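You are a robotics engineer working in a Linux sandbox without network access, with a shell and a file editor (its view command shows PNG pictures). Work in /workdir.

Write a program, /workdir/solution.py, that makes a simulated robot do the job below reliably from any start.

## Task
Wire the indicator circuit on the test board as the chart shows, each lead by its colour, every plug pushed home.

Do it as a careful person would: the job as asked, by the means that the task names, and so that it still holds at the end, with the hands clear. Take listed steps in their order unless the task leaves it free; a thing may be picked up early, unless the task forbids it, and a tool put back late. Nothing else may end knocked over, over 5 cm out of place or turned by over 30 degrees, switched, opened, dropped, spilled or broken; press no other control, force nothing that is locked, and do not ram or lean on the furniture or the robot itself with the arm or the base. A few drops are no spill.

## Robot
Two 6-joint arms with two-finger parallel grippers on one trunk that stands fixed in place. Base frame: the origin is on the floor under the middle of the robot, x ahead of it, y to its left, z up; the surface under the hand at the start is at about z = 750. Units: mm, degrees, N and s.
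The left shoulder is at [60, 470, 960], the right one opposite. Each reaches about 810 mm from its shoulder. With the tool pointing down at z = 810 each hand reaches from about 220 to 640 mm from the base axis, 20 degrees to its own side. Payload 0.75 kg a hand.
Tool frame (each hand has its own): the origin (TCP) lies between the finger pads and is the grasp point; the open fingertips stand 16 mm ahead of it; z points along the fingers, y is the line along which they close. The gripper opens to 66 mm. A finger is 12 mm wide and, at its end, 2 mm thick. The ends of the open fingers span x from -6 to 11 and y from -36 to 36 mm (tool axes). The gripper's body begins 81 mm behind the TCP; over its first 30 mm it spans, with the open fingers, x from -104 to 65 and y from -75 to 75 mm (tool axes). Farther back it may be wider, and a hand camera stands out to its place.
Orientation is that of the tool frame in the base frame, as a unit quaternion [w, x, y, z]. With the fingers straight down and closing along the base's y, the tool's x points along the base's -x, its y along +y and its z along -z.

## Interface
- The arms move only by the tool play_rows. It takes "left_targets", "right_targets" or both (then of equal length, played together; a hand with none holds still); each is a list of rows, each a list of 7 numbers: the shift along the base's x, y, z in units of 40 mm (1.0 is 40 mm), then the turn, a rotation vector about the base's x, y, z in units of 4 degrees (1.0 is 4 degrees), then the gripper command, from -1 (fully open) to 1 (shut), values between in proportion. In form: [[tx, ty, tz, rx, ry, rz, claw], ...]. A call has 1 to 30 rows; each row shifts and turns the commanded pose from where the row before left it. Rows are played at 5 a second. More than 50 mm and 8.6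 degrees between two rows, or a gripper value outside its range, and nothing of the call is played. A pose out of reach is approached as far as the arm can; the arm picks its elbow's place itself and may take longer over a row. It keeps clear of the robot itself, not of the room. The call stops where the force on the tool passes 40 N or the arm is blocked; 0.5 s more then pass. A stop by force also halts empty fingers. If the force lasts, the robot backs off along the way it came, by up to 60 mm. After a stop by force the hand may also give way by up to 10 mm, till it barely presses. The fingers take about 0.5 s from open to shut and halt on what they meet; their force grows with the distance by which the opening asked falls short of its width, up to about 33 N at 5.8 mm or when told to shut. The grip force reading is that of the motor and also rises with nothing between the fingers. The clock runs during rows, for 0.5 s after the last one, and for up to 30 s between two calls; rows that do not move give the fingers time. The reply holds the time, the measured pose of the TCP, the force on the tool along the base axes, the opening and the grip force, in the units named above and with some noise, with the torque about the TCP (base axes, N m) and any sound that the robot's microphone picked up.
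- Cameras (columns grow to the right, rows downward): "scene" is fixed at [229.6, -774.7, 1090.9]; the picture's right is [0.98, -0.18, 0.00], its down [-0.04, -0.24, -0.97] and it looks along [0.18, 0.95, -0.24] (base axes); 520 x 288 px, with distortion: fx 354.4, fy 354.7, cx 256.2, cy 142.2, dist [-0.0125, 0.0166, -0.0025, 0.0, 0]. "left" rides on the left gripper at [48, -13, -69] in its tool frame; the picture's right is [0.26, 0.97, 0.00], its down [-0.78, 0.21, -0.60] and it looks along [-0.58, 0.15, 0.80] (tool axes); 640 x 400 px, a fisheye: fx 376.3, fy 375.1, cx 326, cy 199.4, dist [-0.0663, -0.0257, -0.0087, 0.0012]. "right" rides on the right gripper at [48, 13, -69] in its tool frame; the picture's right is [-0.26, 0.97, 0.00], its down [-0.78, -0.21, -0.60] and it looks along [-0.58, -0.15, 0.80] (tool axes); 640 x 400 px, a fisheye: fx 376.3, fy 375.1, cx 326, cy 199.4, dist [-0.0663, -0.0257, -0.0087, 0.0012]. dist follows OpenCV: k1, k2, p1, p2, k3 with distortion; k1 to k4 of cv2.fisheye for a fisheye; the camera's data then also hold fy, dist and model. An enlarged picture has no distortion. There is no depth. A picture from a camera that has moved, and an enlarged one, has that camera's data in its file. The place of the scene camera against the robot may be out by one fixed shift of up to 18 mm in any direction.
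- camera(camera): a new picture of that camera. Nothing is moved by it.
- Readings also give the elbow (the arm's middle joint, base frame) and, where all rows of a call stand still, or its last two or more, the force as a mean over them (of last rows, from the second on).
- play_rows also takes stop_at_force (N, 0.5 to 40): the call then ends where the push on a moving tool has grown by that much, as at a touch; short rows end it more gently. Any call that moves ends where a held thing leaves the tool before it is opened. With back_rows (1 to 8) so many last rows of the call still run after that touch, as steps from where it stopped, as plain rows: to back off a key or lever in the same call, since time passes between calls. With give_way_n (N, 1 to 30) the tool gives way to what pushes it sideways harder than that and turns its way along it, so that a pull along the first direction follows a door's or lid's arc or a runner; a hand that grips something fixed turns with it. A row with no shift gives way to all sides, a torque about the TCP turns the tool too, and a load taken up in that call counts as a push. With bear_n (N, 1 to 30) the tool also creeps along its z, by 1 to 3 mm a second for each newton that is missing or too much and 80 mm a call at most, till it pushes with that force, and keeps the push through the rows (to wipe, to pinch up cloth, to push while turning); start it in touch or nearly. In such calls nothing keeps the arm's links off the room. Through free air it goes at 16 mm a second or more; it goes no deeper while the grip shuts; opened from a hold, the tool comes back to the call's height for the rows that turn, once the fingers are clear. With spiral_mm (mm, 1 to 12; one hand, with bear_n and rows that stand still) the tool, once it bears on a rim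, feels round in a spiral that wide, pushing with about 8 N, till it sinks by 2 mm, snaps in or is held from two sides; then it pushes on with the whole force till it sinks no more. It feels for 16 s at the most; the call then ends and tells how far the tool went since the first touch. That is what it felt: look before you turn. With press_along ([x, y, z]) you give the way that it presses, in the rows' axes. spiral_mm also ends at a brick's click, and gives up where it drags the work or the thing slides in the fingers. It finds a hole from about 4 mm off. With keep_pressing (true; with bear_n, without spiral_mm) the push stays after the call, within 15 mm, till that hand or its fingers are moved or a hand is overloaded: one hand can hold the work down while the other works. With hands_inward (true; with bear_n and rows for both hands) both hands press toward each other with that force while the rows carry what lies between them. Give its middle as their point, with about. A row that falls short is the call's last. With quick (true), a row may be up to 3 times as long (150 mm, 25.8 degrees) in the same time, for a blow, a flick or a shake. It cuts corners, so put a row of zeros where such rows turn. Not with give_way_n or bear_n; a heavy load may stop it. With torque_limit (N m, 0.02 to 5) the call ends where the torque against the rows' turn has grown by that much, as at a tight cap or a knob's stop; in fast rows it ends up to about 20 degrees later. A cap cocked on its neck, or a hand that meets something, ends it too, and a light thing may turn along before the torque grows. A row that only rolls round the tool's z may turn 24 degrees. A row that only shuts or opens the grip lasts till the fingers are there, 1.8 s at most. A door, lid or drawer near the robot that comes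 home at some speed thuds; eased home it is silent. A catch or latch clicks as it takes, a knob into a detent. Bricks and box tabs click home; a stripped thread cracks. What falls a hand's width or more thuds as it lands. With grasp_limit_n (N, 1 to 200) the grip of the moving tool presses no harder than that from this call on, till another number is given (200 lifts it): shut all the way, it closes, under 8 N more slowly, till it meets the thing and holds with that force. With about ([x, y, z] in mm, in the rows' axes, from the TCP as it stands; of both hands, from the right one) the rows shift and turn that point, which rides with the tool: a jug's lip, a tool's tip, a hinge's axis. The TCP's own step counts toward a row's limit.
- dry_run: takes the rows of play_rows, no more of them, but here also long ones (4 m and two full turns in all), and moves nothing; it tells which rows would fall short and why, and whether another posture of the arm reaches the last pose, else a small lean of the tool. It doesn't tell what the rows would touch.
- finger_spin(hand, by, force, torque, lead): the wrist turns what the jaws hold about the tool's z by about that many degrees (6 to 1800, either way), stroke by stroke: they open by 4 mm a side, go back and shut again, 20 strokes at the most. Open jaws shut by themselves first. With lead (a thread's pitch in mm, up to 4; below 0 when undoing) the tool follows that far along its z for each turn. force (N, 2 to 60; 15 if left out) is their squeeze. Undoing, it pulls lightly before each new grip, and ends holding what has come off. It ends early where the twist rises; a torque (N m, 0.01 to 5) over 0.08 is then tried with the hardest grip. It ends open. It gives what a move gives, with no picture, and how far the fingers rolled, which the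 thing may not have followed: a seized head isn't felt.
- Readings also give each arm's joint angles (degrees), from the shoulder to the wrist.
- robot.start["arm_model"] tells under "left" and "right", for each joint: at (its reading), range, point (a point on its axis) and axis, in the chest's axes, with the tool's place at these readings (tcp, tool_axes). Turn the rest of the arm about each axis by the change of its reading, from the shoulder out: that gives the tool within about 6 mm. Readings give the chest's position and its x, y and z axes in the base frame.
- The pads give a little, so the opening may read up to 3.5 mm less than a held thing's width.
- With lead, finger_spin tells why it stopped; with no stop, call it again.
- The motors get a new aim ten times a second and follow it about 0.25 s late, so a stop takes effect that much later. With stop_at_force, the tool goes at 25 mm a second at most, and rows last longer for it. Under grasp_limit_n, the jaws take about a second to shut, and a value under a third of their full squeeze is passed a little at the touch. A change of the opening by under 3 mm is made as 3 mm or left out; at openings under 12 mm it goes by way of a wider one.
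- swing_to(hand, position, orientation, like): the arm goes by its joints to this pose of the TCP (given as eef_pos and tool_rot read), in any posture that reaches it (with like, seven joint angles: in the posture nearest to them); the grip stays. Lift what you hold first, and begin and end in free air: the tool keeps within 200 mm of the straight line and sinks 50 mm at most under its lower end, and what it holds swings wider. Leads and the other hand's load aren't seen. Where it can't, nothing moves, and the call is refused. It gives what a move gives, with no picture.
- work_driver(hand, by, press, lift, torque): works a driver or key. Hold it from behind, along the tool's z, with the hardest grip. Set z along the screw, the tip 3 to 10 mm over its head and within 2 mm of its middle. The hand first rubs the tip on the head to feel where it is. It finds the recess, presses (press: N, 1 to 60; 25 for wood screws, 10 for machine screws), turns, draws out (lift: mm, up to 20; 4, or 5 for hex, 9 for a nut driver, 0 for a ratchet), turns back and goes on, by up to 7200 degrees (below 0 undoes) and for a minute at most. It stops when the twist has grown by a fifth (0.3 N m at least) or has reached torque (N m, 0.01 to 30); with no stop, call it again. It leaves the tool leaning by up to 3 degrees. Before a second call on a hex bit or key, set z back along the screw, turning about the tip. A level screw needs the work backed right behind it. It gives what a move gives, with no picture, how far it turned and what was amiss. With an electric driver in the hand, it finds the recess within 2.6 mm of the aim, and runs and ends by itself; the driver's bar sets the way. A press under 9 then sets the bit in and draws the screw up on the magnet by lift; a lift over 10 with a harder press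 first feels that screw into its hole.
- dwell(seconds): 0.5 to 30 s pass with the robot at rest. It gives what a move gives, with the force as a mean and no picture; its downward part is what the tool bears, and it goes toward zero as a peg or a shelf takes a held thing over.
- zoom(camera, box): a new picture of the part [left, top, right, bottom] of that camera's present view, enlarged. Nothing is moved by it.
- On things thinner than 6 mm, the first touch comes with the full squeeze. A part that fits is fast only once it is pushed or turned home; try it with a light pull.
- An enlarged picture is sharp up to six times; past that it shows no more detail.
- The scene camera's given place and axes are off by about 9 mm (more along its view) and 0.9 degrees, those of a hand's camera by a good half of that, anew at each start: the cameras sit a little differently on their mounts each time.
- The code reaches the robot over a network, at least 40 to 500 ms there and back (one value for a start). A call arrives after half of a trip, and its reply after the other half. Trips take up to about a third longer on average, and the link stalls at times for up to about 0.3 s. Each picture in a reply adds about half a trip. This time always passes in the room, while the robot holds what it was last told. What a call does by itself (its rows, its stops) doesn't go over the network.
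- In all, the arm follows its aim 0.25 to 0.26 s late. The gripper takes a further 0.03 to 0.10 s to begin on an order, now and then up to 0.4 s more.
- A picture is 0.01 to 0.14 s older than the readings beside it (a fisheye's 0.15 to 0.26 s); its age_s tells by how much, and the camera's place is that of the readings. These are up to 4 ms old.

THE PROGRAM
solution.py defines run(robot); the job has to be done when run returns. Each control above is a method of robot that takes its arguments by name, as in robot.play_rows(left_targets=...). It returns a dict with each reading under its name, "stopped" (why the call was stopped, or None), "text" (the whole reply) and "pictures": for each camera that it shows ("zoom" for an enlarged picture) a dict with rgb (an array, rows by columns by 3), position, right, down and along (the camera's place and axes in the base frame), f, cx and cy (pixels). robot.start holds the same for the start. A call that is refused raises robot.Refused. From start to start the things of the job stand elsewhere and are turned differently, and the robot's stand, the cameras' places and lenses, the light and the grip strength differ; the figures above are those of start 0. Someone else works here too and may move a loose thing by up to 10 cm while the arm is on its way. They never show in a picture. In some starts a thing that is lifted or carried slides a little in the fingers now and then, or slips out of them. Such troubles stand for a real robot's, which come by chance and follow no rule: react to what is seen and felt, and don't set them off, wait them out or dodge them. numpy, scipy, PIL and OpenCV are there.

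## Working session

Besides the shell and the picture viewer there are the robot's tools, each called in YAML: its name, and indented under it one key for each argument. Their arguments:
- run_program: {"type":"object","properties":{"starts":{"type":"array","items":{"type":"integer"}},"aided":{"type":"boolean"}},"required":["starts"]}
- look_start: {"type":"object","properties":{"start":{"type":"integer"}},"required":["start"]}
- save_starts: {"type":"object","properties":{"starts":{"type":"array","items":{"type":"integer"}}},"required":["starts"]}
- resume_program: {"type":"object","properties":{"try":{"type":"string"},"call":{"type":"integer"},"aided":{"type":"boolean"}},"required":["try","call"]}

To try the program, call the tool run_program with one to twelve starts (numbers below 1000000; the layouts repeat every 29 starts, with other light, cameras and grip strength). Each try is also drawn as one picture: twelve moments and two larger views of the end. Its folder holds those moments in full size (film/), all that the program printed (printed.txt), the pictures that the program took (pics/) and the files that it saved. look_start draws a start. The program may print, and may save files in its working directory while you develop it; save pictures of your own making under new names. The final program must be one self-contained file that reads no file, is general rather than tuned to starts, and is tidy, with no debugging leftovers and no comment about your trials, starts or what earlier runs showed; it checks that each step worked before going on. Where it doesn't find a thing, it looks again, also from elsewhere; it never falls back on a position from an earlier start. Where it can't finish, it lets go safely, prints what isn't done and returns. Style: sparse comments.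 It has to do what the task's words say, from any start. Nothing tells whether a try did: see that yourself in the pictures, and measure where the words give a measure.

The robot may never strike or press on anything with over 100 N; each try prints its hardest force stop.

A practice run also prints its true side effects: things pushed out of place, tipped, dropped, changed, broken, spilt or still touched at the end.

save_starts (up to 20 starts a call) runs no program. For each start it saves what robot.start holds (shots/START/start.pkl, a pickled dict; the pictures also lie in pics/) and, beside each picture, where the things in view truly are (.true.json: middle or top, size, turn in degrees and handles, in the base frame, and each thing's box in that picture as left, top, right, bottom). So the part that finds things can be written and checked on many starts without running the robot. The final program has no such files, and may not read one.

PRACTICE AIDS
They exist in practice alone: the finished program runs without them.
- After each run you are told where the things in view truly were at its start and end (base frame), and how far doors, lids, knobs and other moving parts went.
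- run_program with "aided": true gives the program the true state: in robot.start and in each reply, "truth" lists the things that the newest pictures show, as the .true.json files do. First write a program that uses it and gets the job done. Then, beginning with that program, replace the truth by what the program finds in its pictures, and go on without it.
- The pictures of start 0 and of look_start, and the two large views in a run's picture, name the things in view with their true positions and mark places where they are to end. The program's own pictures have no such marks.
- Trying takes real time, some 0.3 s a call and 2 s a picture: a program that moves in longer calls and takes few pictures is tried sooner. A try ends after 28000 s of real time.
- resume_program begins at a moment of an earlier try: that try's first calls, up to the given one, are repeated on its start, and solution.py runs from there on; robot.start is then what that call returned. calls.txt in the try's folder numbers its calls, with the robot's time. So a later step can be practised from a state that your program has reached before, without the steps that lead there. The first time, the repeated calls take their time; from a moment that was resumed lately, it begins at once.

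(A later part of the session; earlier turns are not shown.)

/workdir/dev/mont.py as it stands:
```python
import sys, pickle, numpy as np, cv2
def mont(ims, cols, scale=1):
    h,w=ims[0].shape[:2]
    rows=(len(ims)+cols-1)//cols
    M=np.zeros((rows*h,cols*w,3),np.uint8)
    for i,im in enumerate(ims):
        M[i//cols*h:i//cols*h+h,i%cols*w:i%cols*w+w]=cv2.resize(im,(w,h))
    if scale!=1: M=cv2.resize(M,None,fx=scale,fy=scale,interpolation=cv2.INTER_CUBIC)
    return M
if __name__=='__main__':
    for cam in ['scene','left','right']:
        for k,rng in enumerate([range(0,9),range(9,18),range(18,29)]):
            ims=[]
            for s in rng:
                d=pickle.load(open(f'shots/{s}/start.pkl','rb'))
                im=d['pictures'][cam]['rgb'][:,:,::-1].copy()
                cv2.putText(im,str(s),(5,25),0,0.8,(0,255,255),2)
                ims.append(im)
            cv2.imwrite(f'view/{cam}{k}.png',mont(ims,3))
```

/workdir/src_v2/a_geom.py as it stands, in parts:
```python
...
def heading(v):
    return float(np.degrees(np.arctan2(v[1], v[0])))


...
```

```bash
cd /workdir && cat src/i_job.py; cat dev/dbg.py dev/build.py dev/util.py dev/v.py dev/ctx.py
```

```text
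from h_hand import *

# ---------------------------------------------------------------- planning

# Leans toward the pin at which a plug can go straight to a socket, and those that do for laying it elsewhere.
LEANS, OTHER_LEANS = (38, 35, 32), (20, 30, 10, 0, -10, -20)
# How far from its socket a lead reaches across the table.
SPAN = 290.0


def direct_way(rig, plug, index, margin=2.0):
    """The cheapest (cost, arm, lean) that takes a loose plug straight to a socket; None if there is none."""
    ways = []
    for arm in rig.arms:
        lean = next((lean for lean in LEANS if can_grasp(arm, plug, lean, margin)), None)
        azimuth = None if lean is None else plugging_azimuth(arm, gripped(lean), index)
        if azimuth is not None:
            ways.append((0.6 * (LEANS[0] - lean) + 0.08 * abs(azimuth - 8 * arm.side), arm, lean))
    return min(ways, key=lambda way: way[0], default=None)


def dragged(plug, socket):
    """Where a plug is likely to lie once the other end of its lead is in a socket."""
    out = (plug.centre - socket) * [1, 1, 0]
    if np.linalg.norm(out) < SPAN:
        return plug
    return Plug(plug.centre - out + SPAN * unit(out), out)


def resting_places(rig, start, anchor, others):
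    """Free places (cost, plug) on the table for a lead's end that is now at start, its other end at an anchor."""
    places = []
    for x in np.arange(-235, -109, 25):
        for y in np.arange(-275, 326, 25):
            spot = apply(rig.board(), [x, y, TABLE + RADIUS - SOCKET_HEIGHT])
            out = (spot - anchor) * [1, 1, 0]
            crowd = min((np.linalg.norm(spot - other.centre) for other in others), default=100.0)
            stretch = np.linalg.norm(out) - (SPAN - 35 if anchor[2] > TABLE + 30 else 370)
            cost = 0.01 * np.linalg.norm(spot - start) + 0.03 * abs(stretch) + 0.2 * max(60 - crowd, 0)
            if -90 < stretch < (40 if anchor[2] > TABLE + 30 else 150):
                places.append((cost, Plug(spot, out)))
    return sorted(places, key=lambda place: place[0])


def best_place(rig, grasps, places, indices):
    """The cheapest (cost, arm, lean, place) from which the plug can then go straight to one of the sockets."""
    best = None
    for cost, place in places:
        if best is not None and cost > best[0]:
            break
        grasp = next((grasp for grasp in grasps if can_grasp(grasp[0], place, grasp[1])), None)
        if grasp is None:
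            continue
        onward = [direct_way(rig, place, index, 7.0) for index in indices]
        cost += 2 * min((way[0] for way in onward if way), default=10 + 0.03 * abs(place.centre[1]))
        if best is None or cost < best[0]:
            best = (cost, *grasp, place)
    return best


def first_moves(rig, pair, plugs):
    """Ways (cost, plug, socket, arm, lean) to put one end of a loose lead in so that the other stays handy."""
    moves = []
    for plug, other in (plugs, plugs[::-1]):
        for index, second in (pair, pair[::-1]):
            way = direct_way(rig, plug, index)
            if way is None:
                continue
            span = np.linalg.norm((other.centre - rig.socket(index))[:2])
            left = dragged(other, rig.socket(index))
            onward = direct_way(rig, left, second)
            cost = way[0] + (8 if onward is None else onward[0]) + 0.05 * max(230 - span, 0) + 0.01 * max(span - SPAN, 0)
            cost += 0.3 * max(apply(inverse(rig.board()), left.centre)[0] + 85, 0)
            moves.append((cost, plug, index, *way[1:]))
    return moves


class Wiring:
    """Works through the chart lead by lead, looking again after whatever goes amiss."""

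    def __init__(self, rig, chart):
        self.rig, self.chart = rig, chart
        self.loose = survey(rig, {colour: 2 for colour in chart})
        self.stale = {colour for colour, plugs in self.loose.items() if len(plugs) < 2}
        self.setbacks = dict.fromkeys(chart, 0)
        self.missed = []

    def free(self, colour):
        return [index for index in self.chart[colour] if index not in self.rig.seated]

    def next_colour(self):
        """A begun lead first, then the one nearest to the board; a lead that gives trouble waits."""
        def rank(colour):
            depth = np.mean([plug.centre[0] for plug in self.loose[colour]] or [0.0])
            return self.setbacks[colour] // 3, len(self.free(colour)), -depth

        return min((c for c in self.chart if self.free(c) and self.setbacks[c] < 9), key=rank, default=None)

    def places(self, colour, start):
        """Where the end of a lead that is now at start may be laid."""
        ends = [self.rig.socket(i) for i in self.chart[colour] if i in self.rig.seated]
        ends += sorted((plug.centre for plug in self.loose[colour]), key=lambda end: -np.linalg.norm(end - start))
        anchor = ends[0] if ends and np.linalg.norm(ends[0] - start) > 20 else apply(self.rig.board(), [-90, 0, -43])
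        others = [plug for other, plugs in self.loose.items() if other != colour and self.free(other) for plug in plugs]
        return resting_places(self.rig, start, anchor, others)

    def caution(self, plug):
        return 6 * sum(np.linalg.norm(plug.centre - spot) < 25 for spot in self.missed)

    def pick(self, arm, colour, plug, lean):
        self.missed.append(plug.centre)
        take(arm, colour, plug, lean)
        self.missed.pop()
        self.loose[colour].remove(plug)

    def put_down(self, arm, colour):
        """Lays the plug that an arm holds where it can be taken again."""
        lean = 90 - angle_between(arm.load.axis, UP)
        grasps = [(arm, float(np.clip(lean + extra, -20, LEANS[0]))) for extra in (0, -12, -24)]
        way = best_place(self.rig, grasps, self.places(colour, arm.pose()[:3, 3]), self.free(colour))
        if way is None:
            raise Unfinished(f"there is no place to lay a {colour} plug")
        log('== put down', colour, arm.name, way[3].centre.round(), round(heading(way[3].axis)), self.rig.robot.n)  #D
        lay_down(arm, way[3], way[2])
        self.loose[colour].append(way[3])

    def advance(self, colour):
        """One move with a lead: an end into its socket, or to a handier place, or out again to free the other."""
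        rig, free = self.rig, self.free(colour)
        if colour in self.stale:
            self.loose[colour] = survey(rig, {colour: len(free)}, [plug.centre for plug in self.loose[colour]])[colour]
        self.stale.add(colour)
        plugs = self.loose[colour]
        log('plugs', colour, [(p.centre.round().tolist(), round(heading(p.axis)), round(p.quality, 2)) for p in plugs])  #D
        if len(plugs) == 2:
            moves = first_moves(rig, free, plugs)
        else:
            ways = [(direct_way(rig, plug, free[0]), plug) for plug in plugs if len(free) == 1]
            moves = [(way[0], plug, free[0], *way[1:]) for way, plug in ways if way]
        moves = [move for move in moves if self.caution(move[1]) < 12]
        if moves:
            cost, plug, index, arm, lean = min(moves, key=lambda move: move[0] + self.caution(move[1]))
            log('==', colour, plug.centre.round(), round(heading(plug.axis)), index, arm.name, lean, round(cost, 1), rig.robot.n)  #D
            self.pick(arm, colour, plug, lean)
            self.loose[colour] = [dragged(other, rig.socket(index)) for other in plugs]
            plug_in(arm, colour, index)
            return
        ways = []
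        for plug in plugs:
            grasps = [(arm, lean) for lean in OTHER_LEANS for arm in rig.arms if can_grasp(arm, plug, lean)]
            way = best_place(rig, grasps, self.places(colour, plug.centre), free)
            if way is not None and self.caution(plug) < 24:
                ways.append((way[0] + self.caution(plug), plug, *way[1:]))
        if ways:
            cost, plug, arm, lean, place = min(ways, key=lambda way: way[0])
            log('== relay', colour, plug.centre.round(), round(heading(plug.axis)), arm.name, lean, place.centre.round(), round(heading(place.axis)), round(cost, 1), rig.robot.n)  #D
            self.setbacks[colour] += 0.5
            self.pick(arm, colour, plug, lean)
            lay_down(arm, place, lean)
            self.loose[colour].append(place)
        elif len(free) == 1:
            log('== unplug', colour, rig.robot.n)  #D
            self.setbacks[colour] += 1
            self.put_down(unplug(rig, sum(self.chart[colour]) - free[0], 0.0), colour)
        else:
            raise Unfinished(f"no {colour} plug can be reached")

    def inspect(self):
        """Checks every plugged socket; plugs that stand proud are put in anew. Tells whether all was well."""
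        sound = True
        for index, colour in sorted(self.rig.seated.items()):
            gap = inspect_socket(self.rig, index, colour)
            if gap is not None and gap < HOME:
                continue
            log('!! inspect', index, colour, gap)  #D
            sound = False
            self.stale.add(colour)
            if gap is None:
                del self.rig.seated[index]
            else:
                self.attempt(colour, lambda: plug_in(unplug(self.rig, index, gap), colour, index))
        return sound

    def attempt(self, colour, step):
        try:
            step()
        except (Unfinished, Stopped) as trouble:
            log('!!', colour, trouble, self.rig.robot.n)  #D
            self.setbacks[colour] += 1
            for arm in self.rig.arms:
                self.recover(arm, colour)

    def recover(self, arm, colour):
        """Gets a hand empty and clear of the work."""
        if arm.parked():
            return
        try:
            if holding(arm) and arm.load is not None:
                rise(arm)
                self.put_down(arm, colour)
        except (Unfinished, Stopped) as trouble:
            log('!! in recovery', trouble)  #D
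            pass
        withdraw(arm)

    def work(self):
        for _ in range(4):
            while (colour := self.next_colour()) is not None:
                self.attempt(colour, lambda: self.advance(colour))
            if self.inspect():
                return


def rise(arm):
    """Up and back from the board, by the shortest way."""
    T = arm.pose()
    near = apply(inverse(arm.rig.board()), T[:3, 3])[0] > -70
    arm.slide(shifted(T, 25 * UP))
    if near:
        arm.slide(shifted(T, 30 * UP - 60 * arm.rig.board()[:3, 0]))


def withdraw(arm):
    """Lets go and takes the hand to its resting place."""
    for _ in range(3):
        try:
            arm.open_to(NARROW + 3)
            if arm.pose()[2, 3] < SOCKET_HEIGHT + 70:
                rise(arm)
            arm.park()
            return
        except Stopped:
            continue


def run(robot):
    rig = Rig(robot)
    rig = begin(robot)  #D
    chart = None
    try:
        find_board(rig)
        chart = read_chart(rig)
        Wiring(rig, chart).work()
    except (Unfinished, Stopped, robot.Refused) as trouble:
        print(f"Stopped early: {trouble}.")
    except Exception:  #D
        import traceback; traceback.print_exc(); log(traceback.format_exc())  #D
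    for arm in rig.arms:
        withdraw(arm)
    missing = [f"{colour} in socket {i + 1}" for colour, pair in (chart or {}).items() for i in pair if i not in rig.seated]
    if chart is None or missing:
        print("Not done:", ", ".join(missing) + " (counted from the left)" if chart else "no lead is wired")
    finish(rig)  #D
import pickle, time
np.set_printoptions(precision=2, suppress=True, linewidth=200)
DBG = dict(n=0, truth=None)
_locate = Arm.locate
def _pic(self, box=None):
    robot = self.rig.robot
    r = robot.camera(camera=self.name) if box is None else robot.zoom(camera=self.name, box=[int(v) for v in box])
    p = r["pictures"][self.name if box is None else "zoom"]
    v = View(p); DBG['n'] += 1; v.n = DBG['n']; DBG['truth'] = r.get('truth')
    d = dict(p); d['rgb'] = cv2.imencode('.png', np.asarray(p['rgb']), [cv2.IMWRITE_PNG_COMPRESSION, 1])[1]; d.update(truth=r.get('truth'), arm=self.name, mount=self.mount, pose=self.pose(), width=self.width(), state=self.rig.state.copy(),
                          seated=dict(self.rig.seated), load=None if self.load is None else (self.load.centre, self.load.axis), read=self.read())
    pickle.dump(d, open('v%03d.pkl' % v.n, 'wb'))
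    return v
Arm.picture = _pic
def tp(colour, near=None):
    th = DBG['truth']
    if th is None: return None
    th = th['things'] if isinstance(th, dict) else th
    P = [(np.array(t['centre']), t['tilt']) for t in th if t['name'] == colour + ' plug']
    return P if near is None or not P else min(P, key=lambda p: np.linalg.norm(p[0] - near))
LENS = {}
class Counted:
    def __init__(s, r, n=0): s.r, s.n, s.start, s.Refused, s.rig, s.ctx = r, n, r.start, r.Refused, None, {}
    def __getattr__(s, name):
        f = getattr(s.r, name)
        def call(**k):
            out = f(**k); s.n += 1
            if s.rig is not None and name == 'play_rows':
                g = s.rig
                s.ctx[s.n] = dict(state=g.state.copy(), doubt=g.doubt.astype(np.float32), seated=dict(g.seated), n=DBG['n'],
                    arms=[dict(lens=LENS[a.name], name=a.name, side=a.side, errors=a.errors, mount=a.mount, command=a.command, grip=a.grip, drift=a.drift.copy(), push=a.push, trim=a.trim,
                               load=None if a.load is None else (a.load.centre, a.load.axis)) for a in g.arms])
            return out
        return call
    def save(s): pickle.dump(s.ctx, open('ctx.pkl', 'wb'))
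def begin(robot):
    if 'CTX' not in globals():
        robot = Counted(robot); robot.rig = Rig(robot)
        for k in ('left', 'right'): LENS[k] = {a: b for a, b in robot.start['pictures'][k].items() if a != 'rgb'}
        return robot.rig
    import base64
    n, c = pickle.loads(base64.b64decode(CTX)); robot = Counted(robot, n)
    g = robot.rig = Rig.__new__(Rig); g.robot, g.reply, g.state, g.doubt, g.seated, g.arms = robot, robot.start, c['state'], c['doubt'].astype(float), c['seated'], []
    DBG['n'] = c['n']
    for d in c['arms']:
        a = Arm.__new__(Arm); a.__dict__.update(d); a.rig = g; LENS[a.name] = d['lens']; a.lens = View(dict(d['lens'], rgb=np.zeros((400, 640, 3), np.uint8))); a.load = d['load'] and Plug(*d['load']); g.arms.append(a)
    return g
LOG = []; SEEN = [None]; CAL = []
def log(*a, end='\n'):
    LOG.append(' '.join(map(str, a)) + end)
def sound(rig):
    return [l for l in rig.reply['text'].split('\n') if 'sound' in l.lower() or 'click' in l.lower()] or ''
def report(arm, colour, load):
    s = SEEN[0]; p = load.moved(arm.pose()); o = arm.rig.socket(DBG['i']); t = tp(colour, p.centre)
    if t and s: CAL.append((colour, arm.name, DBG['i'], DBG['n'], p.centre - o, p.axis, t[0], t[1], load.centre, load.axis, load is arm.load))
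    log(DBG['n'], f'c{arm.rig.robot.n}', 'tip', (p.at(TIP) - o).round(1), 'mid', (p.centre - o)[:2].round(1), 'load', load.centre.round(1), round(angle_between(load.axis, UP), 1), round(load.quality, 2),
        s and f'{s.matched:.0f}/{s.expected:.0f}', t and (t[0].astype(int).tolist(), t[1]))
def finish(rig):
    rig.robot.save(); open('log.txt', 'w').write(''.join(LOG)); pickle.dump(CAL, open('cal.pkl', 'wb'))
    print('seated', len(rig.seated), 'troubles', sum(l[:2] == '!!' for l in LOG), 'relays', sum(l[:8] == '== relay' for l in LOG), 'calls', rig.robot.n)
import sys,glob,re
# build.py final | build.py [extra files]
final=sys.argv[1:]==['final']
out=[]
for f in sorted(glob.glob('/workdir/src/?_*.py')):
    t=re.sub(r'^from [a-z]_\w+ import \*\n+','',open(f).read(),flags=re.M)
    if final: t=re.sub(r'^.*#D\n','',t,flags=re.M)
    out.append(t.strip('\n'))
if not final:
    for f in ['/workdir/dev/dbg.py']+sys.argv[1:]: out.append(open(f).read().strip('\n'))
open('/workdir/solution.py','w').write('\n\n\n'.join(out)+'\n')
compile(open('/workdir/solution.py').read(),'s','exec')
import sys, json, glob, pickle, os
sys.path.insert(0,'/workdir/src'); sys.path.insert(0,'/workdir/dev')
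import numpy as np, cv2
np.set_printoptions(precision=2, suppress=True, linewidth=170)
from mont import mont
def loadpic(path):
    if path.endswith('.pkl'):
        d=pickle.load(open(path,'rb'))
        if d['rgb'].ndim<3: d['rgb']=cv2.imdecode(d['rgb'],1)
        return d
    d=json.load(open(path[:-4]+'.json')); d['rgb']=cv2.imread(path)[:,:,::-1].copy(); return d
def draw(im,px,col=(0,255,0),s=1):
    for p in np.asarray(px).reshape(-1,2):
        if np.all(np.abs(p)<5000): cv2.circle(im,tuple(np.int32(np.round(((p+.5)*s-.5)*16))),12,col,-1,cv2.LINE_AA,4)
def big(rgb,s=1): return cv2.resize(np.ascontiguousarray(rgb[:,:,::-1]),None,fx=s,fy=s,interpolation=cv2.INTER_CUBIC)
def tool_of(st,h):
    from a_geom import frame, Rotation
    q=st[h+'_tool_rot']; return frame(Rotation.from_quat([*q[1:],q[0]]).as_matrix(),st[h+'_eef_pos'])
def true_plugs(things):
    if isinstance(things,dict): things=things['things']
    return [(t['name'].split()[0],np.array(t['centre'],float),t['tilt']) for t in things if 'plug' in t['name']]
def saved(run,n):
    from c_board import View, finger_mask
    d=loadpic(rundir(run)+f'/v{n:03d}.pkl'); v=View(d); v.pose=d['pose']@d['mount']; v.hidden=finger_mask(v,d['mount'],d['width']); v.d=d
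    from a_geom import frame, rot_z
    v.board=frame(rot_z(d['state'][3]),d['state'][:3]); return v

def rundir(run):
    if '/' in run: a,b=run.split('/'); return f'/workdir/runs/{int(a):03d}_start{b}'
    return sorted(glob.glob(f'/workdir/runs/{int(run):03d}*'))[0]
# v.py RUN n1 n2 ... : montage of saved views (gamma lifted)
from util import *
run=rundir(sys.argv[1]); ims=[]
args=sys.argv[2:]; cols=3
if args[0].startswith('c'): cols=int(args[0][1:]); args=args[1:]
for n in args:
    d=loadpic(f'{run}/v{int(n):03d}.pkl'); im=big(np.uint8((d['rgb']/255.)**.7*255))
    if im.shape[0]>400: im=cv2.resize(im,None,fx=400/im.shape[0],fy=400/im.shape[0],interpolation=cv2.INTER_AREA)
    cv2.putText(im,n,(4,18),0,.6,(0,255,255),2); ims.append(im)
cv2.imwrite('/workdir/view/a.png',mont(ims,cols))
# ctx.py RUN CALL -> dev/ctx_.py
from util import *
import base64
run=rundir(sys.argv[1]); n=int(sys.argv[2]); C=pickle.load(open(run+'/ctx.pkl','rb'))
assert n in C,[k for k in C if abs(k-n)<8]
open('/workdir/dev/ctx_.py','w').write('CTX=%r\n'%base64.b64encode(pickle.dumps((n,C[n]))))
```

```bash
cd /workdir; ls runs | tail -20
```

```text
021_start0
022_start0
022_start2
023_start0
024_start0
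025_start0
025_start3
026_start0
027_start0
027_start1
027_start2
027_start3
028_start0
029_start0
030_start0
030_start1
030_start2
030_start3
030_start4
030_start5
```

```bash
cd /workdir && for s in 0 3; do echo "--- $s"; grep -E '^(==|!!|stands|load\?|plugs|down|held)' runs/030_start$s/log.txt | cut -c1-200 | head -70; done; ls runs/030_start0 | grep -v '^v' ; cat dev/layouts.py
```

```text
--- 0
plugs blue [([384.0, 256.0, 755.0], 100, np.float64(1.0)), ([445.0, -91.0, 757.0], -79, np.float64(1.0))]
== blue [445. -91. 757.] -79 2 left 38 8.2 30
down [0.09 1.46 1.68]
held 17 11.0 [ 2.7   0.17 12.51] 54.1 0.8
plugs blue [([380.0, 262.0, 758.0], 134, np.float64(1.0))]
== relay blue [380. 262. 758.] 134 left 20 [294. -80. 756.] -151 4.2 91
down [-1.52  0.29  1.19]
held 29 10.9 [ 0.26  0.28 11.5 ] 64.1 0.7
plugs blue [([296.0, -76.0, 754.0], -138, np.float64(0.98))]
== blue [296. -76. 754.] -138 7 right 35 1.9 124
down [0.04 0.36 2.58]
held 35 11.0 [ 1.38 -0.53 13.93] 57.3 0.87
plugs red [([358.0, -190.0, 746.0], -93, np.float64(1.0)), ([375.0, 159.0, 751.0], 87, np.float64(1.0))]
== red [ 358. -190.  746.] -93 4 right 38 0.3 166
down [0.49 0.8  6.27]
held 46 10.9 [ 1.4   0.63 10.15] 50.1 0.45
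!! again False
!! again False
!! again False
!! again False
!! red a red plug would not go into its socket 342
== put down red right [ 421. -204.  756.] -83 344
plugs red [([377.0, 159.0, 753.0], 86, np.float64(1.0)), ([421.0, -201.0, 752.0], -99, np.float64(1.0))]
== red [ 421. -201.  752.] -99 4 right 38 0.3 362
down [-0.58 -0.66  3.61]
held 69 10.9 [-0.13 -0.33 12.65] 53.1 0.96
plugs red [([367.0, 164.0, 754.0], 127, np.float64(1.0))]
== red [367. 164. 754.] 127 0 left 38 0.2 401
down [-1.63  0.89  2.19]
held 81 10.9 [ 0.16  0.25 11.43] 51.8 0.92
plugs green [([313.0, -161.0, 755.0], -96, np.float64(1.0)), ([342.0, 188.0, 755.0], 86, np.float64(1.0))]
== green [ 313. -161.  755.] -96 3 right 38 0.3 452
down [0.08 0.4  3.92]
held 92 10.9 [ 0.41 -0.45 14.32] 54.3 0.96
plugs green [([337.0, 193.0, 759.0], 137, np.float64(1.0))]
== green [337. 193. 759.] 137 1 left 38 0.2 500
down [-0.06  0.22  2.36]
held 104 11.0 [ 1.5   0.34 13.74] 52.5 0.93
plugs yellow [([257.0, 126.0, 746.0], 93, np.float64(1.0)), ([264.0, -223.0, 748.0], -87, np.float64(1.0))]
== yellow [257. 126. 746.] 93 5 right 38 0.3 554
down [-0.72  0.09  5.82]
held 115 11.0 [-0.47  0.11 12.38] 51.5 0.7
!! again False
!! yellow a yellow plug has slid in the fingers 621
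== put down yellow right [396. 121. 756.] 69 623
plugs yellow [([393.0, 121.0, 751.0], 93, np.float64(1.0)), ([324.0, -226.0, 750.0], -82, np.float64(0.94))]
== yellow [393. 121. 751.] 93 5 right 38 0.3 643
down [ 2.05 -0.1   2.47]
held 130 11.0 [ 0.61 -0.26 13.7 ] 54.0 0.94
plugs yellow [([290.0, -258.0, 749.0], -158, np.float64(0.98))]
== yellow [ 290. -258.  749.] -158 6 right 38 0.2 688
down [-0.52  1.66  3.69]
held 142 10.9 [ 1.   -0.18 12.41] 56.6 0.66
stands 150 red [ 0.1  0.4 -0.3] 0.74 (array([523., 162., 804.]), 1)
stands 152 green [ 0.1  0.5 -0.2] 0.79 (array([523., 114., 804.]), 1)
stands 154 blue [-0.1  0.2 -0.1] 0.84 (array([523.,  50., 804.]), 0)
stands 156 green [ 0.1  0.2 -0.5] 0.93 (array([523.,   2., 804.]), 1)
stands 158 red [-0.1  0.1 -0.1] 0.67 (array([523., -62., 804.]), 0)
stands 160 yellow [-0.1  0.7  0.3] 0.74 (array([ 523., -110.,  804.]), 0)
stands 162 yellow [ 0.   0.1 -0.1] 0.87 (array([ 523., -174.,  804.]), 1)
stands 164 blue [ 0.1  0.5 -0.3] 0.84 (array([ 523., -222.,  804.]), 0)
--- 3
plugs blue [([373.0, 235.0, 757.0], 100, np.float64(1.0)), ([430.0, -109.0, 755.0], -80, np.float64(0.98))]
== blue [373. 235. 757.] 100 2 left 38 8.4 28
down [0.27 1.   1.46]
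held 16 11.2 [ 0.55  0.24 12.51] 52.8 0.96
plugs blue [([429.0, -119.0, 758.0], -127, np.float64(1.0))]
== relay blue [ 429. -119.  758.] -127 right 20 [ 309. -108.  756.] -136 3.5 70
down [-1.06 -0.64 -1.04]
held 28 11.2 [ 0.61 -0.35 11.4 ] 65.7 0.7
plugs blue [([310.0, -104.0, 757.0], -141, np.float64(1.0))]
== blue [ 310. -104.  757.] -141 7 right 38 0.1 103
down [-0.44  2.08  1.93]
held 34 11.2 [ 1.89 -0.41 13.43] 54.0 0.97
plugs red [([405.0, 281.0, 746.0], 87, np.float64(1.0)), ([387.0, -72.0, 748.0], -95, np.float64(0.98))]
== red [405. 281. 746.] 87 0 left 38 0.5 142
down [-0.59 -0.02  1.18]
held 45 10.9 [ 1.06  0.23 13.45] 52.4 0.91
plugs red [([389.0, -72.0, 746.0], -96, np.float64(1.0))]
== red [389. -72. 746.] -96 4 left 38 0.2 195
down [ 1.29 -1.95  2.8 ]
held 60 11.2 [-0.84  0.33 11.34] 50.3 0.97
plugs green [([369.0, -206.0, 752.0], -94, np.float64(1.0)), ([355.0, 136.0, 754.0], 104, np.float64(1.0))]
== green [ 369. -206.  752.] -94 3 right 38 2.4 241
down [-1.12 -0.63  2.66]
held 71 10.9 [-0.03 -0.48 12.91] 53.4 0.96
plugs green [([360.0, 155.0, 760.0], 174, np.float64(0.99))]
== green [360. 155. 760.] 174 1 left 32 3.8 285
!! green a green plug has turned out of reach 289
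plugs green [([361.0, 156.0, 761.0], 174, np.float64(0.99))]
== green [361. 156. 761.] 174 1 left 32 3.8 295
!! green a green plug has turned out of reach 298
plugs green [([360.0, 156.0, 761.0], 175, np.float64(0.99))]
== relay green [360. 156. 761.] 175 left 20 [312. 192. 756.] 146 13.0 304
down [-0.81  0.12  1.84]
held 87 11.2 [ 1.18  0.18 12.29] 65.6 0.69
plugs green [([311.0, 190.0, 762.0], 158, np.float64(1.0))]
== green [311. 190. 762.] 158 1 left 38 0.2 335
down [-1.21  0.77  2.91]
held 93 10.9 [-0.73  0.34 12.19] 50.1 0.87
plugs yellow [([277.0, -64.0, 745.0], -91, np.float64(1.0)), ([291.0, 293.0, 748.0], 90, np.float64(0.98))]
== yellow [291. 293. 748.] 90 5 left 38 2.1 385
down [-1.63  0.52  2.25]
held 106 10.9 [ 0.25  0.27 12.64] 53.2 0.89
plugs yellow [([277.0, -87.0, 753.0], 163, np.float64(0.94))]
== yellow [277. -87. 753.] 163 6 right 38 0.1 428
down [1.15 2.38 2.86]
held 118 11.2 [ 0.91 -0.27 13.63] 52.9 0.88
stands 126 red [ 0.1 -0.5 -0.5] 0.74 (array([523., 212., 804.]), 0)
stands 128 green [ 0.2  0.6 -0.2] 0.7 (array([523., 164., 804.]), 1)
stands 130 blue [ 0.   0.2 -0. ] 0.84 (array([523., 100., 804.]), 0)
stands 132 green [ 0.2  0.5 -0.5] 0.91 (array([523.,  52., 804.]), 0)
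stands 134 red [-0.1  0.5  0.1] 0.81 (array([523., -12., 804.]), 0)
stands 136 yellow [-0.1  0.5  0.2] 0.78 (array([523., -60., 804.]), 0)
stands 138 yellow [-0.   0.3 -0.4] 0.9 (array([ 523., -124.,  804.]), 1)
stands 140 blue [ 0.1  0.5 -0.2] 0.95 (array([ 523., -172.,  804.]), 0)
cal.pkl
calls.txt
ctx.pkl
film
film.png
log.txt
pics
printed.txt
solution.py
from util import *; from e_kin import *; from t_board0 import find
L={}
for s in range(29):
    th=json.load(open(f'shots/{s}/pics/000_scene.true.json'))['things']
    for c in ('left','right'):
        for t in json.load(open(f'shots/{s}/pics/000_{c}.true.json'))['things']:
            if not any(t['name']==u['name'] and t['centre']==u['centre'] for u in th): th.append(t)
    P={}
    for c in COLOURS:
        ends=np.array([t for t in th if t['name']==c+' lead'][0]['corners'],float)
        ps=sorted([np.array(t['centre'],float) for t in th if t['name']==c+' plug'],key=lambda p:-p[1])
        P[c]=[(p,unit(p-ends[np.linalg.norm(ends-p,axis=1).argmin()])) for p in ps]
    d=pickle.load(open(f'shots/{s}/start.pkl','rb')); Bs=[]
    for h in ('left','right'):
        v=View(d['pictures'][h]); w=d[h+'_gripper_width']
        M,sh=fit_mount([(v,w)],inverse(tool_of(d,h))@v.pose); hid=finger_mask(v,M,w)
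        v.pose=tool_of(d,h)@M
        sc,T,t=find(v,hid,frame(turn([0,2.5,0]),[520,0,790])); B=v.pose@T; Bs.append([*B[:2,3],heading(B[:3,0])])
    L[s]=dict(plugs=P,board=np.mean(Bs,0))
    print(s,L[s]['board'].round(0),' '.join(c[0]+''.join(f'({p[0]:.0f},{p[1]:.0f},{heading(a):.0f})' for p,a in P[c]) for c in COLOURS))
pickle.dump(L,open('dev/L.pkl','wb'))
```

View /workdir/start0/pics/000_scene.png

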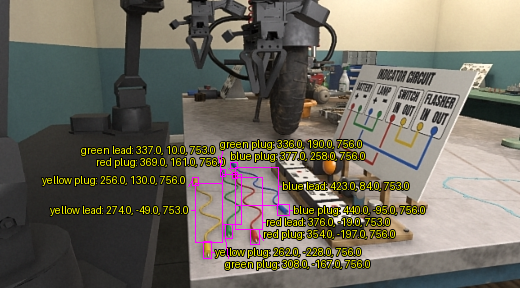

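View /workdir/runs/030_start3/film.png

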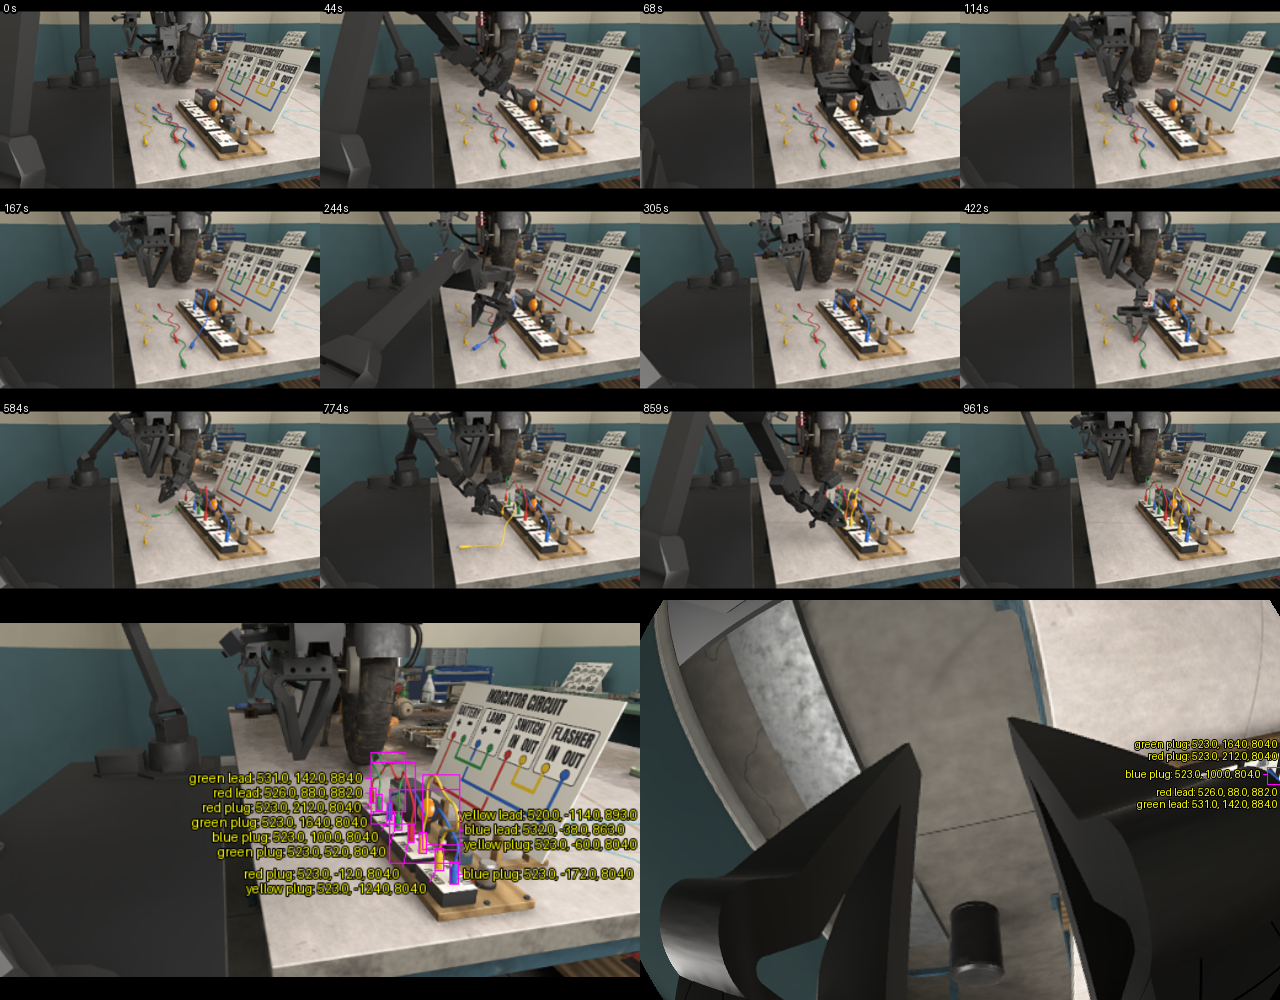

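```bash
cd /workdir && python3 - <<'E'
import sys; sys.path.insert(0,'dev')
from util import *; from a_geom import *
L=pickle.load(open('dev/L.pkl','rb'))
for s in L:
    P=L[s]['plugs']; print(s,L[s]['board'].round(0),' '.join(c[0]+''.join(f'({p[0]:.0f},{p[1]:.0f},{heading(a):.0f})' for p,a in P[c]) for c in P))
E
for s in 1 2 4 5; do echo "--- $s"; grep -E '^(==|!!|load\?|plugs)' runs/030_start$s/log.txt | sed 's/np.float64//g' | cut -c1-130 | head -42; done
```

```text
0 [497. -36.  -2.] r(369,161,88)(354,-197,-92) y(256,130,90)(262,-228,-90) g(336,190,88)(308,-167,-95) b(377,258,100)(440,-95,-80)
1 [497.  13.  -0.] r(377,237,92)(373,-121,-90) y(368,311,78)(290,-39,-102) g(301,154,90)(289,-204,-92) b(416,153,95)(436,-205,-85)
2 [488.  49.   0.] r(481,375,77)(400,26,-102) y(266,242,88)(257,-116,-92) g(335,309,90)(336,-49,-90) b(379,275,90)(387,-83,-90)
3 [505.  28.  -1.] r(408,281,88)(392,-71,-95) y(298,294,88)(286,-64,-92) g(359,141,105)(373,-205,-95) b(377,241,100)(434,-108,-83)
4 [512. -33.   1.] r(386,172,90)(386,-186,-90) y(288,105,90)(292,-253,-90) g(288,193,98)(329,-162,-85) b(429,106,92)(446,-252,-85)
5 [522. -37.  -1.] r(453,190,90)(456,-168,-90) y(374,168,77)(287,-178,-105) g(299,160,95)(357,-197,-90) b(469,95,80)(402,-256,-103)
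6 [520. -34.  -1.] r(411,239,88)(384,-109,-110) y(280,116,90)(283,-242,-90) g(332,114,90)(335,-243,-90) b(427,124,88)(384,-227,-100)
7 [516. -51.  -3.] r(494,240,73)(396,-105,-105) y(282,222,90)(276,-136,-90) g(323,107,100)(382,-246,-80) b(342,218,105)(442,-126,-75)
8 [502. -32.   1.] r(472,199,90)(473,-159,-90) y(334,275,80)(271,-77,-100) g(457,125,72)(329,-210,-111) b(387,156,90)(440,-199,-83)
9 [489. -43.  -4.] r(327,221,100)(390,-131,-80) y(272,182,88)(259,-176,-92) g(319,141,90)(324,-217,-88) b(405,100,85)(366,-255,-98)
10 [500. -26.   3.] r(453,272,80)(389,-81,-100) y(285,168,88)(265,-189,-92) g(355,174,88)(340,-183,-92) b(392,279,97)(462,-72,-83)
11 [497.  31.  -4.] r(454,192,90)(450,-165,-92) y(259,230,92)(272,-128,-88) g(314,171,90)(318,-187,-90) b(415,250,90)(420,-108,-88)
12 [521. -31.  -5.] r(383,200,90)(388,-158,-90) y(266,117,90)(254,-241,-92) g(315,102,88)(293,-255,-95) b(438,150,92)(446,-208,-90)
13 [506. -26.   3.] r(386,198,85)(355,-158,-95) y(298,221,90)(290,-137,-92) g(318,135,85)(282,-221,-95) b(466,244,85)(428,-112,-95)
14 [510.  61.  -1.] r(404,324,88)(397,-34,-92) y(295,295,85)(263,-61,-95) g(331,221,90)(330,-137,-90) b(450,334,92)(455,-24,-90)
15 [499. -11.   0.] r(474,124,72)(385,-223,-105) y(273,178,88)(264,-180,-90) g(340,135,88)(325,-223,-92) b(413,180,97)(466,-174,-83)
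16 [516. -32.   1.] r(360,263,100)(409,-92,-83) y(289,184,90)(283,-174,-90) g(417,187,72)(322,-160,-102) b(446,199,90)(447,-159,-90)
17 [501. -86.  -4.] r(389,237,90)(386,-121,-90) y(268,136,90)(265,-221,-90) g(427,135,97)(470,-220,-83) b(378,124,92)(391,-234,-88)
18 [514. -64.   1.] r(383,107,90)(383,-250,-90) y(280,159,90)(281,-199,-88) g(301,83,92)(307,-275,-90) b(355,181,103)(431,-168,-77)
19 [509. -40.  -1.] r(355,186,88)(356,-172,-90) y(409,222,72)(290,-112,-108) g(466,90,75)(374,-256,-105) b(473,268,85)(445,-89,-92)
20 [510. -32.  -1.] r(416,234,88)(403,-120,-95) y(269,101,95)(293,-256,-85) g(307,138,97)(350,-217,-82) b(361,177,108)(460,-164,-72)
21 [507. -37.  -1.] r(375,228,95)(344,-129,-108) y(276,159,92)(286,-199,-90) g(375,116,88)(351,-230,-103) b(441,182,85)(412,-175,-95)
22 [ 513. -114.   -3.] r(512,137,72)(403,-204,-108) y(364,87,78)(281,-261,-105) g(407,160,80)(345,-193,-100) b(470,137,90)(467,-221,-92)
23 [508. -30.   2.] r(407,232,90)(399,-125,-92) y(263,270,95)(290,-87,-85) g(346,149,83)(301,-206,-97) b(472,117,83)(430,-238,-95)
24 [ 504. -124.   -3.] r(361,16,90)(363,-342,-90) y(285,49,90)(274,-309,-92) g(366,87,83)(316,-267,-98) b(454,63,92)(475,-295,-88)
25 [500. -41.   0.] r(456,129,88)(449,-229,-92) y(264,191,95)(293,-166,-85) g(349,127,92)(360,-231,-90) b(362,226,108)(462,-118,-75)
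26 [519. -86.   1.] r(360,137,92)(375,-222,-85) y(268,147,95)(290,-210,-85) g(344,68,110)(466,-271,-70) b(405,65,83)(369,-292,-95)
27 [505.  52.  -5.] r(476,251,85)(454,-106,-92) y(262,232,95)(364,-114,-72) g(318,244,95)(310,-113,-80) b(342,318,105)(427,-30,-75)
28 [509. -80.   1.] r(443,176,80)(390,-178,-95) y(457,73,77)(360,-269,-105) g(318,128,90)(320,-230,-90) b(387,79,92)(435,-278,-88)
--- 1
plugs blue [([435.0, -198.0, 753.0], -87, (1.0)), ([416.0, 154.0, 757.0], 93, (1.0))]
== blue [ 435. -198.  753.] -87 7 right 38 8.7 34
plugs blue [([433.0, 102.0, 758.0], 106, (1.0))]
== relay blue [433. 102. 758.] 106 left 10 [364.  24. 756.] 130 5.6 75
plugs blue [([359.0, 25.0, 758.0], 153, (0.98))]
== relay blue [359.  25. 758.] 153 right 20 [364.  24. 756.] 130 4.6 104
plugs blue [([362.0, 23.0, 759.0], 156, (1.0))]
== relay blue [362.  23. 759.] 156 right 20 [365.  24. 756.] 130 4.6 136
plugs blue [([364.0, 26.0, 760.0], 153, (1.0))]
== relay blue [364.  26. 760.] 153 right 20 [365.  24. 756.] 130 4.6 165
load? 49 0.0 [ 2.26 -0.   10.89] [ 0.93 -0.    0.36] 0.13
load? 50 0.0 [ 2.29  0.   10.9 ] [ 0.94 -0.    0.35] 0.13
!! blue a blue plug is not properly in the fingers 184
plugs red [([372.0, -118.0, 745.0], -90, (1.0)), ([375.0, 241.0, 749.0], 92, (1.0))]
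== red [ 372. -118.  745.] -90 4 left 38 0.2 188
!! again False
load? 61 10.8 [-0.56  1.16 10.6 ] [ 0.8 -0.   0.6] 0.33
load? 62 10.8 [-0.39  1.47 10.59] [ 0.83 -0.01  0.55] 0.37
!! red a red plug is not properly in the fingers 252
== put down red left [ 392. -127.  756.] -87 254
plugs red [([390.0, 219.0, 748.0], 73, (0.99)), ([394.0, -129.0, 752.0], -119, (0.94))]
== red [390. 219. 748.] 73 0 left 38 8.9 271
plugs red [([419.0, -43.0, 753.0], -148, (0.96))]
== relay red [419. -43. 753.] -148 right 0 [391. -26. 756.] -119 1.5 315
plugs red [([389.0, -27.0, 755.0], -162, (0.89))]
== relay red [389. -27. 755.] -162 right 0 [391. -26. 756.] -119 1.2 346
plugs red [([393.0, -32.0, 753.0], -158, (0.86))]
== relay red [393. -32. 753.] -158 right 0 [391. -26. 756.] -119 1.2 381
plugs red [([393.0, -26.0, 752.0], -157, (0.91))]
== relay red [393. -26. 752.] -157 right 0 [391. -27. 756.] -119 1.2 411
plugs yellow [([364.0, 308.0, 748.0], 78, (0.92)), ([288.0, -33.0, 752.0], -103, (0.73))]
== yellow [288. -33. 752.] -103 5 left 38 7.3 438
load? 107 10.9 [-1.11 -0.15 10.95] [ 0.76 -0.02  0.65] 0.43
!! again True
!! again True
load? 132 11.0 [-7.54  0.11  9.28] [0.87 0.02 0.49] 0.2
load? 133 11.0 [-7.53  0.1   9.21] [0.88 0.02 0.48] 0.19
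!! yellow a yellow plug is not properly in the fingers 614
== put down yellow left [ 292. -128.  756.] -109 616
plugs yellow [([387.0, 174.0, 746.0], 58, (0.98)), ([265.0, -127.0, 755.0], -33, (0.81))]
== yellow [387. 174. 746.] 58 5 left 38 0.3 632
plugs yellow [([282.0, -127.0, 751.0], -107, (0.75))]
--- 2
plugs red [([397.0, 30.0, 744.0], -102, (1.0)), ([478.0, 376.0, 750.0], 76, (0.94))]
== red [478. 376. 750.] 76 0 left 38 0.3 32
plugs red [([397.0, 31.0, 749.0], -123, (1.0))]
== relay red [397.  31. 749.] -123 left 20 [386.  49. 756.] -122 0.6 78
plugs red [([385.0, 50.0, 750.0], -124, (1.0))]
== red [385.  50. 750.] -124 4 left 32 3.8 112
!! red a red plug has turned out of reach 117
plugs red [([384.0, 50.0, 750.0], -124, (1.0))]
== red [384.  50. 750.] -124 4 left 32 3.8 124
!! red a red plug has turned out of reach 127
plugs red [([384.0, 50.0, 749.0], -124, (1.0))]
== relay red [384.  50. 749.] -124 left 20 [385.  50. 756.] -122 12.5 134
plugs blue [([384.0, -73.0, 755.0], -89, (1.0)), ([377.0, 276.0, 755.0], 91, (1.0))]
== blue [377. 276. 755.] 91 2 left 38 2.8 158
plugs blue [([382.0, -75.0, 756.0], -120, (1.0))]
== blue [382. -75. 756.] -120 7 left 38 2.6 220
plugs green [([333.0, -41.0, 755.0], -90, (1.0)), ([333.0, 311.0, 755.0], 90, (1.0))]
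== green [333. -41. 755.] -90 3 left 38 0.4 276
plugs green [([338.0, 313.0, 760.0], 139, (1.0))]
== green [338. 313. 760.] 139 1 left 38 0.2 323
plugs yellow [([249.0, -105.0, 749.0], -91, (1.0)), ([254.0, 241.0, 746.0], 89, (1.0))]
== yellow [254. 241. 746.] 89 5 left 38 0.3 380
plugs yellow [([268.0, -118.0, 756.0], -177, (1.0))]
== yellow [ 268. -118.  756.] -177 6 right 38 0.1 448
plugs red [([470.0, 25.0, 756.0], -125, (0.66))]
== unplug red 508
== put down red left [364. 377. 756.] 107 535
plugs red [([383.0, 342.0, 760.0], 136, (1.0)), ([496.0, 78.0, 763.0], -153, (0.92))]
== red [383. 342. 760.] 136 0 left 32 30.9 556
!! red a red plug has turned out of reach 560
plugs red [([383.0, 342.0, 758.0], 138, (1.0)), ([496.0, 74.0, 762.0], -163, (0.86))]
== relay red [383. 342. 758.] 138 left 20 [339. 403. 756.] 116 7.3 568
plugs red [([384.0, 316.0, 750.0], 176, (0.96)), ([496.0, 76.0, 762.0], -170, (0.82))]
== relay red [384. 316. 750.] 176 left 20 [339. 403. 756.] 116 1.5 608
plugs red [([342.0, 410.0, 756.0], 132, (1.0))]
== relay red [342. 410. 756.] 132 left 20 [289. 402. 756.] 114 1.3 710
plugs red [([287.0, 397.0, 756.0], 143, (1.0)), ([588.0, 164.0, 755.0], -50, (0.61))]
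== red [287. 397. 756.] 143 4 left 38 57.6 766
plugs red [([608.0, 179.0, 758.0], -11, (0.63))]
== unplug red 829
== put down red left [313. -48. 755.] -142 853
plugs red [([331.0, -8.0, 750.0], -130, (1.0))]
--- 4
plugs blue [([440.0, -248.0, 751.0], -86, (1.0)), ([423.0, 106.0, 756.0], 92, (1.0))]
== blue [ 440. -248.  751.] -86 2 right 38 6.4 30
plugs blue [([404.0, 171.0, 757.0], 113, (1.0))]
== relay blue [404. 171. 757.] 113 left 20 [283. -78. 756.] -151 3.5 75
plugs blue [([306.0, -57.0, 756.0], -138, (0.98))]
== relay blue [306. -57. 756.] -138 right 20 [283. -78. 756.] -151 1.1 107
plugs blue [([302.0, -63.0, 757.0], -138, (1.0))]
== relay blue [302. -63. 757.] -138 right 20 [283. -78. 756.] -151 1.0 141
plugs blue [([302.0, -60.0, 755.0], -137, (1.0))]
== relay blue [302. -60. 755.] -137 right 20 [283. -78. 756.] -151 1.0 171
plugs blue [([302.0, -61.0, 759.0], -137, (0.98))]
== relay blue [302. -61. 759.] -137 right 20 [283. -78. 756.] -151 1.0 205
plugs blue [([301.0, -61.0, 754.0], -138, (1.0))]
== relay blue [301. -61. 754.] -138 right 20 [283. -78. 756.] -151 1.0 236
plugs red [([380.0, -180.0, 747.0], -90, (1.0)), ([380.0, 171.0, 750.0], 90, (1.0))]
== red [ 380. -180.  747.] -90 4 right 38 0.3 265
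plugs red [([374.0, 173.0, 756.0], 111, (0.98))]
== red [374. 173. 756.] 111 0 left 38 0.1 304
plugs green [([322.0, -157.0, 752.0], -84, (1.0)), ([280.0, 192.0, 753.0], 99, (1.0))]
== green [ 322. -157.  752.] -84 1 left 38 0.3 347
plugs green [([281.0, 202.0, 759.0], 139, (1.0))]
== green [281. 202. 759.] 139 3 left 38 0.2 410
plugs yellow [([285.0, -247.0, 746.0], -90, (1.0)), ([279.0, 106.0, 754.0], 92, (1.0))]
== yellow [279. 106. 754.] 92 5 right 38 0.3 449
plugs yellow [([294.0, -268.0, 760.0], -154, (0.91))]
== yellow [ 294. -268.  760.] -154 6 right 38 0.2 497
!! yellow a yellow plug is no longer where it was 500
plugs yellow [([294.0, -268.0, 758.0], -155, (0.93))]
== yellow [ 294. -268.  758.] -155 6 right 38 0.2 506
!! yellow a yellow plug is no longer where it was 509
plugs yellow [([294.0, -268.0, 760.0], -154, (0.96))]
== relay yellow [ 294. -268.  760.] -154 right 20 [ 309. -254.  756.] -145 12.6 515
plugs yellow [([310.0, -256.0, 761.0], -166, (0.94))]
== relay yellow [ 310. -256.  761.] -166 right 20 [ 309. -254.  756.] -145 12.4 548
!! yellow a yellow plug is no longer where it was 550
plugs yellow [([310.0, -256.0, 761.0], -166, (0.81))]
== relay yellow [ 310. -256.  761.] -166 right 20 [ 309. -254.  756.] -145 18.4 560
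!! yellow a yellow plug is no longer where it was 562
plugs yellow [([309.0, -256.0, 758.0], -165, (0.94))]
== unplug yellow 572
== put down yellow right [409.  96. 756.] 74 596
plugs blue [([356.0, 47.0, 761.0], -171, (1.0))]
--- 5
plugs red [([453.0, 192.0, 752.0], 91, (1.0)), ([457.0, -163.0, 752.0], -89, (0.95))]
== red [453. 192. 752.] 91 0 left 35 19.0 30
plugs red [([457.0, -119.0, 749.0], -87, (1.0))]
== relay red [ 457. -119.  749.] -87 right 10 [364. -26. 756.] -130 1.8 70
plugs red [([360.0, -30.0, 753.0], -151, (0.87))]
== relay red [360. -30. 753.] -151 left 20 [364. -26. 756.] -130 0.5 101
plugs red [([360.0, -33.0, 755.0], -153, (0.86))]
== relay red [360. -33. 755.] -153 right 10 [364. -27. 756.] -130 0.5 134
plugs red [([358.0, -31.0, 752.0], -149, (0.9))]
== relay red [358. -31. 752.] -149 left 20 [364. -27. 756.] -130 0.6 168
plugs red [([358.0, -33.0, 751.0], -153, (0.98))]
== relay red [358. -33. 751.] -153 right 10 [364. -27. 756.] -130 0.6 201
plugs red [([358.0, -33.0, 752.0], -152, (0.96))]
== relay red [358. -33. 752.] -152 left 20 [364. -27. 756.] -130 0.6 243
load? 59 0.0 [ 1.99 -0.69 11.72] [ 0.94 -0.01  0.35] 0.18
load? 60 0.0 [ 2.07 -0.63 11.38] [ 0.94 -0.02  0.34] 0.14
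!! red a red plug is not properly in the fingers 261
plugs blue [([399.0, -248.0, 753.0], -101, (1.0)), ([469.0, 99.0, 756.0], 79, (1.0))]
== blue [ 399. -248.  753.] -101 7 right 38 19.1 265
!! blue a blue plug is no longer where it was 267
plugs blue [([411.0, -199.0, 756.0], -96, (0.89)), ([559.0, 104.0, 787.0], 34, (0.81))]
== blue [ 411. -199.  756.] -96 7 right 38 43.4 277
!! again False
plugs blue [([541.0, 95.0, 803.0], 17, (0.9))]
== blue [541.  95. 803.] 17 2 left 38 0.1 365
load? 84 0.0 [ 0.77 -0.06  9.86] [ 0.76 -0.    0.65] 0.07
load? 85 0.0 [ 0.74 -0.07  9.88] [ 0.76 -0.    0.65] 0.07
!! blue a blue plug is not properly in the fingers 389
plugs blue [([559.0, 89.0, 756.0], 2, (0.76))]
== unplug blue 416
== put down blue right [ 391. -251.  756.] -116 445
plugs yellow [([282.0, -166.0, 748.0], -104, (1.0)), ([373.0, 169.0, 750.0], 78, (1.0))]
== yellow [373. 169. 750.] 78 5 left 38 2.3 454
plugs yellow [([273.0, -182.0, 749.0], -124, (0.94))]
== yellow [ 273. -182.  749.] -124 6 right 38 0.2 500
plugs green [([354.0, -187.0, 753.0], -89, (1.0)), ([298.0, 160.0, 751.0], 94, (1.0))]
== green [ 354. -187.  753.] -89 3 right 38 0.3 539
!! green a green plug is no longer where it was 543
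plugs green [([353.0, 68.0, 755.0], 122, (1.0)), ([378.0, -250.0, 760.0], -136, (0.98))]
== green [353.  68. 755.] 122 3 right 38 8.2 565
plugs green [([379.0, -237.0, 757.0], -129, (0.98))]
== relay green [ 379. -237.  757.] -129 right 0 [290.  73. 756.] 164 9.8 611
```

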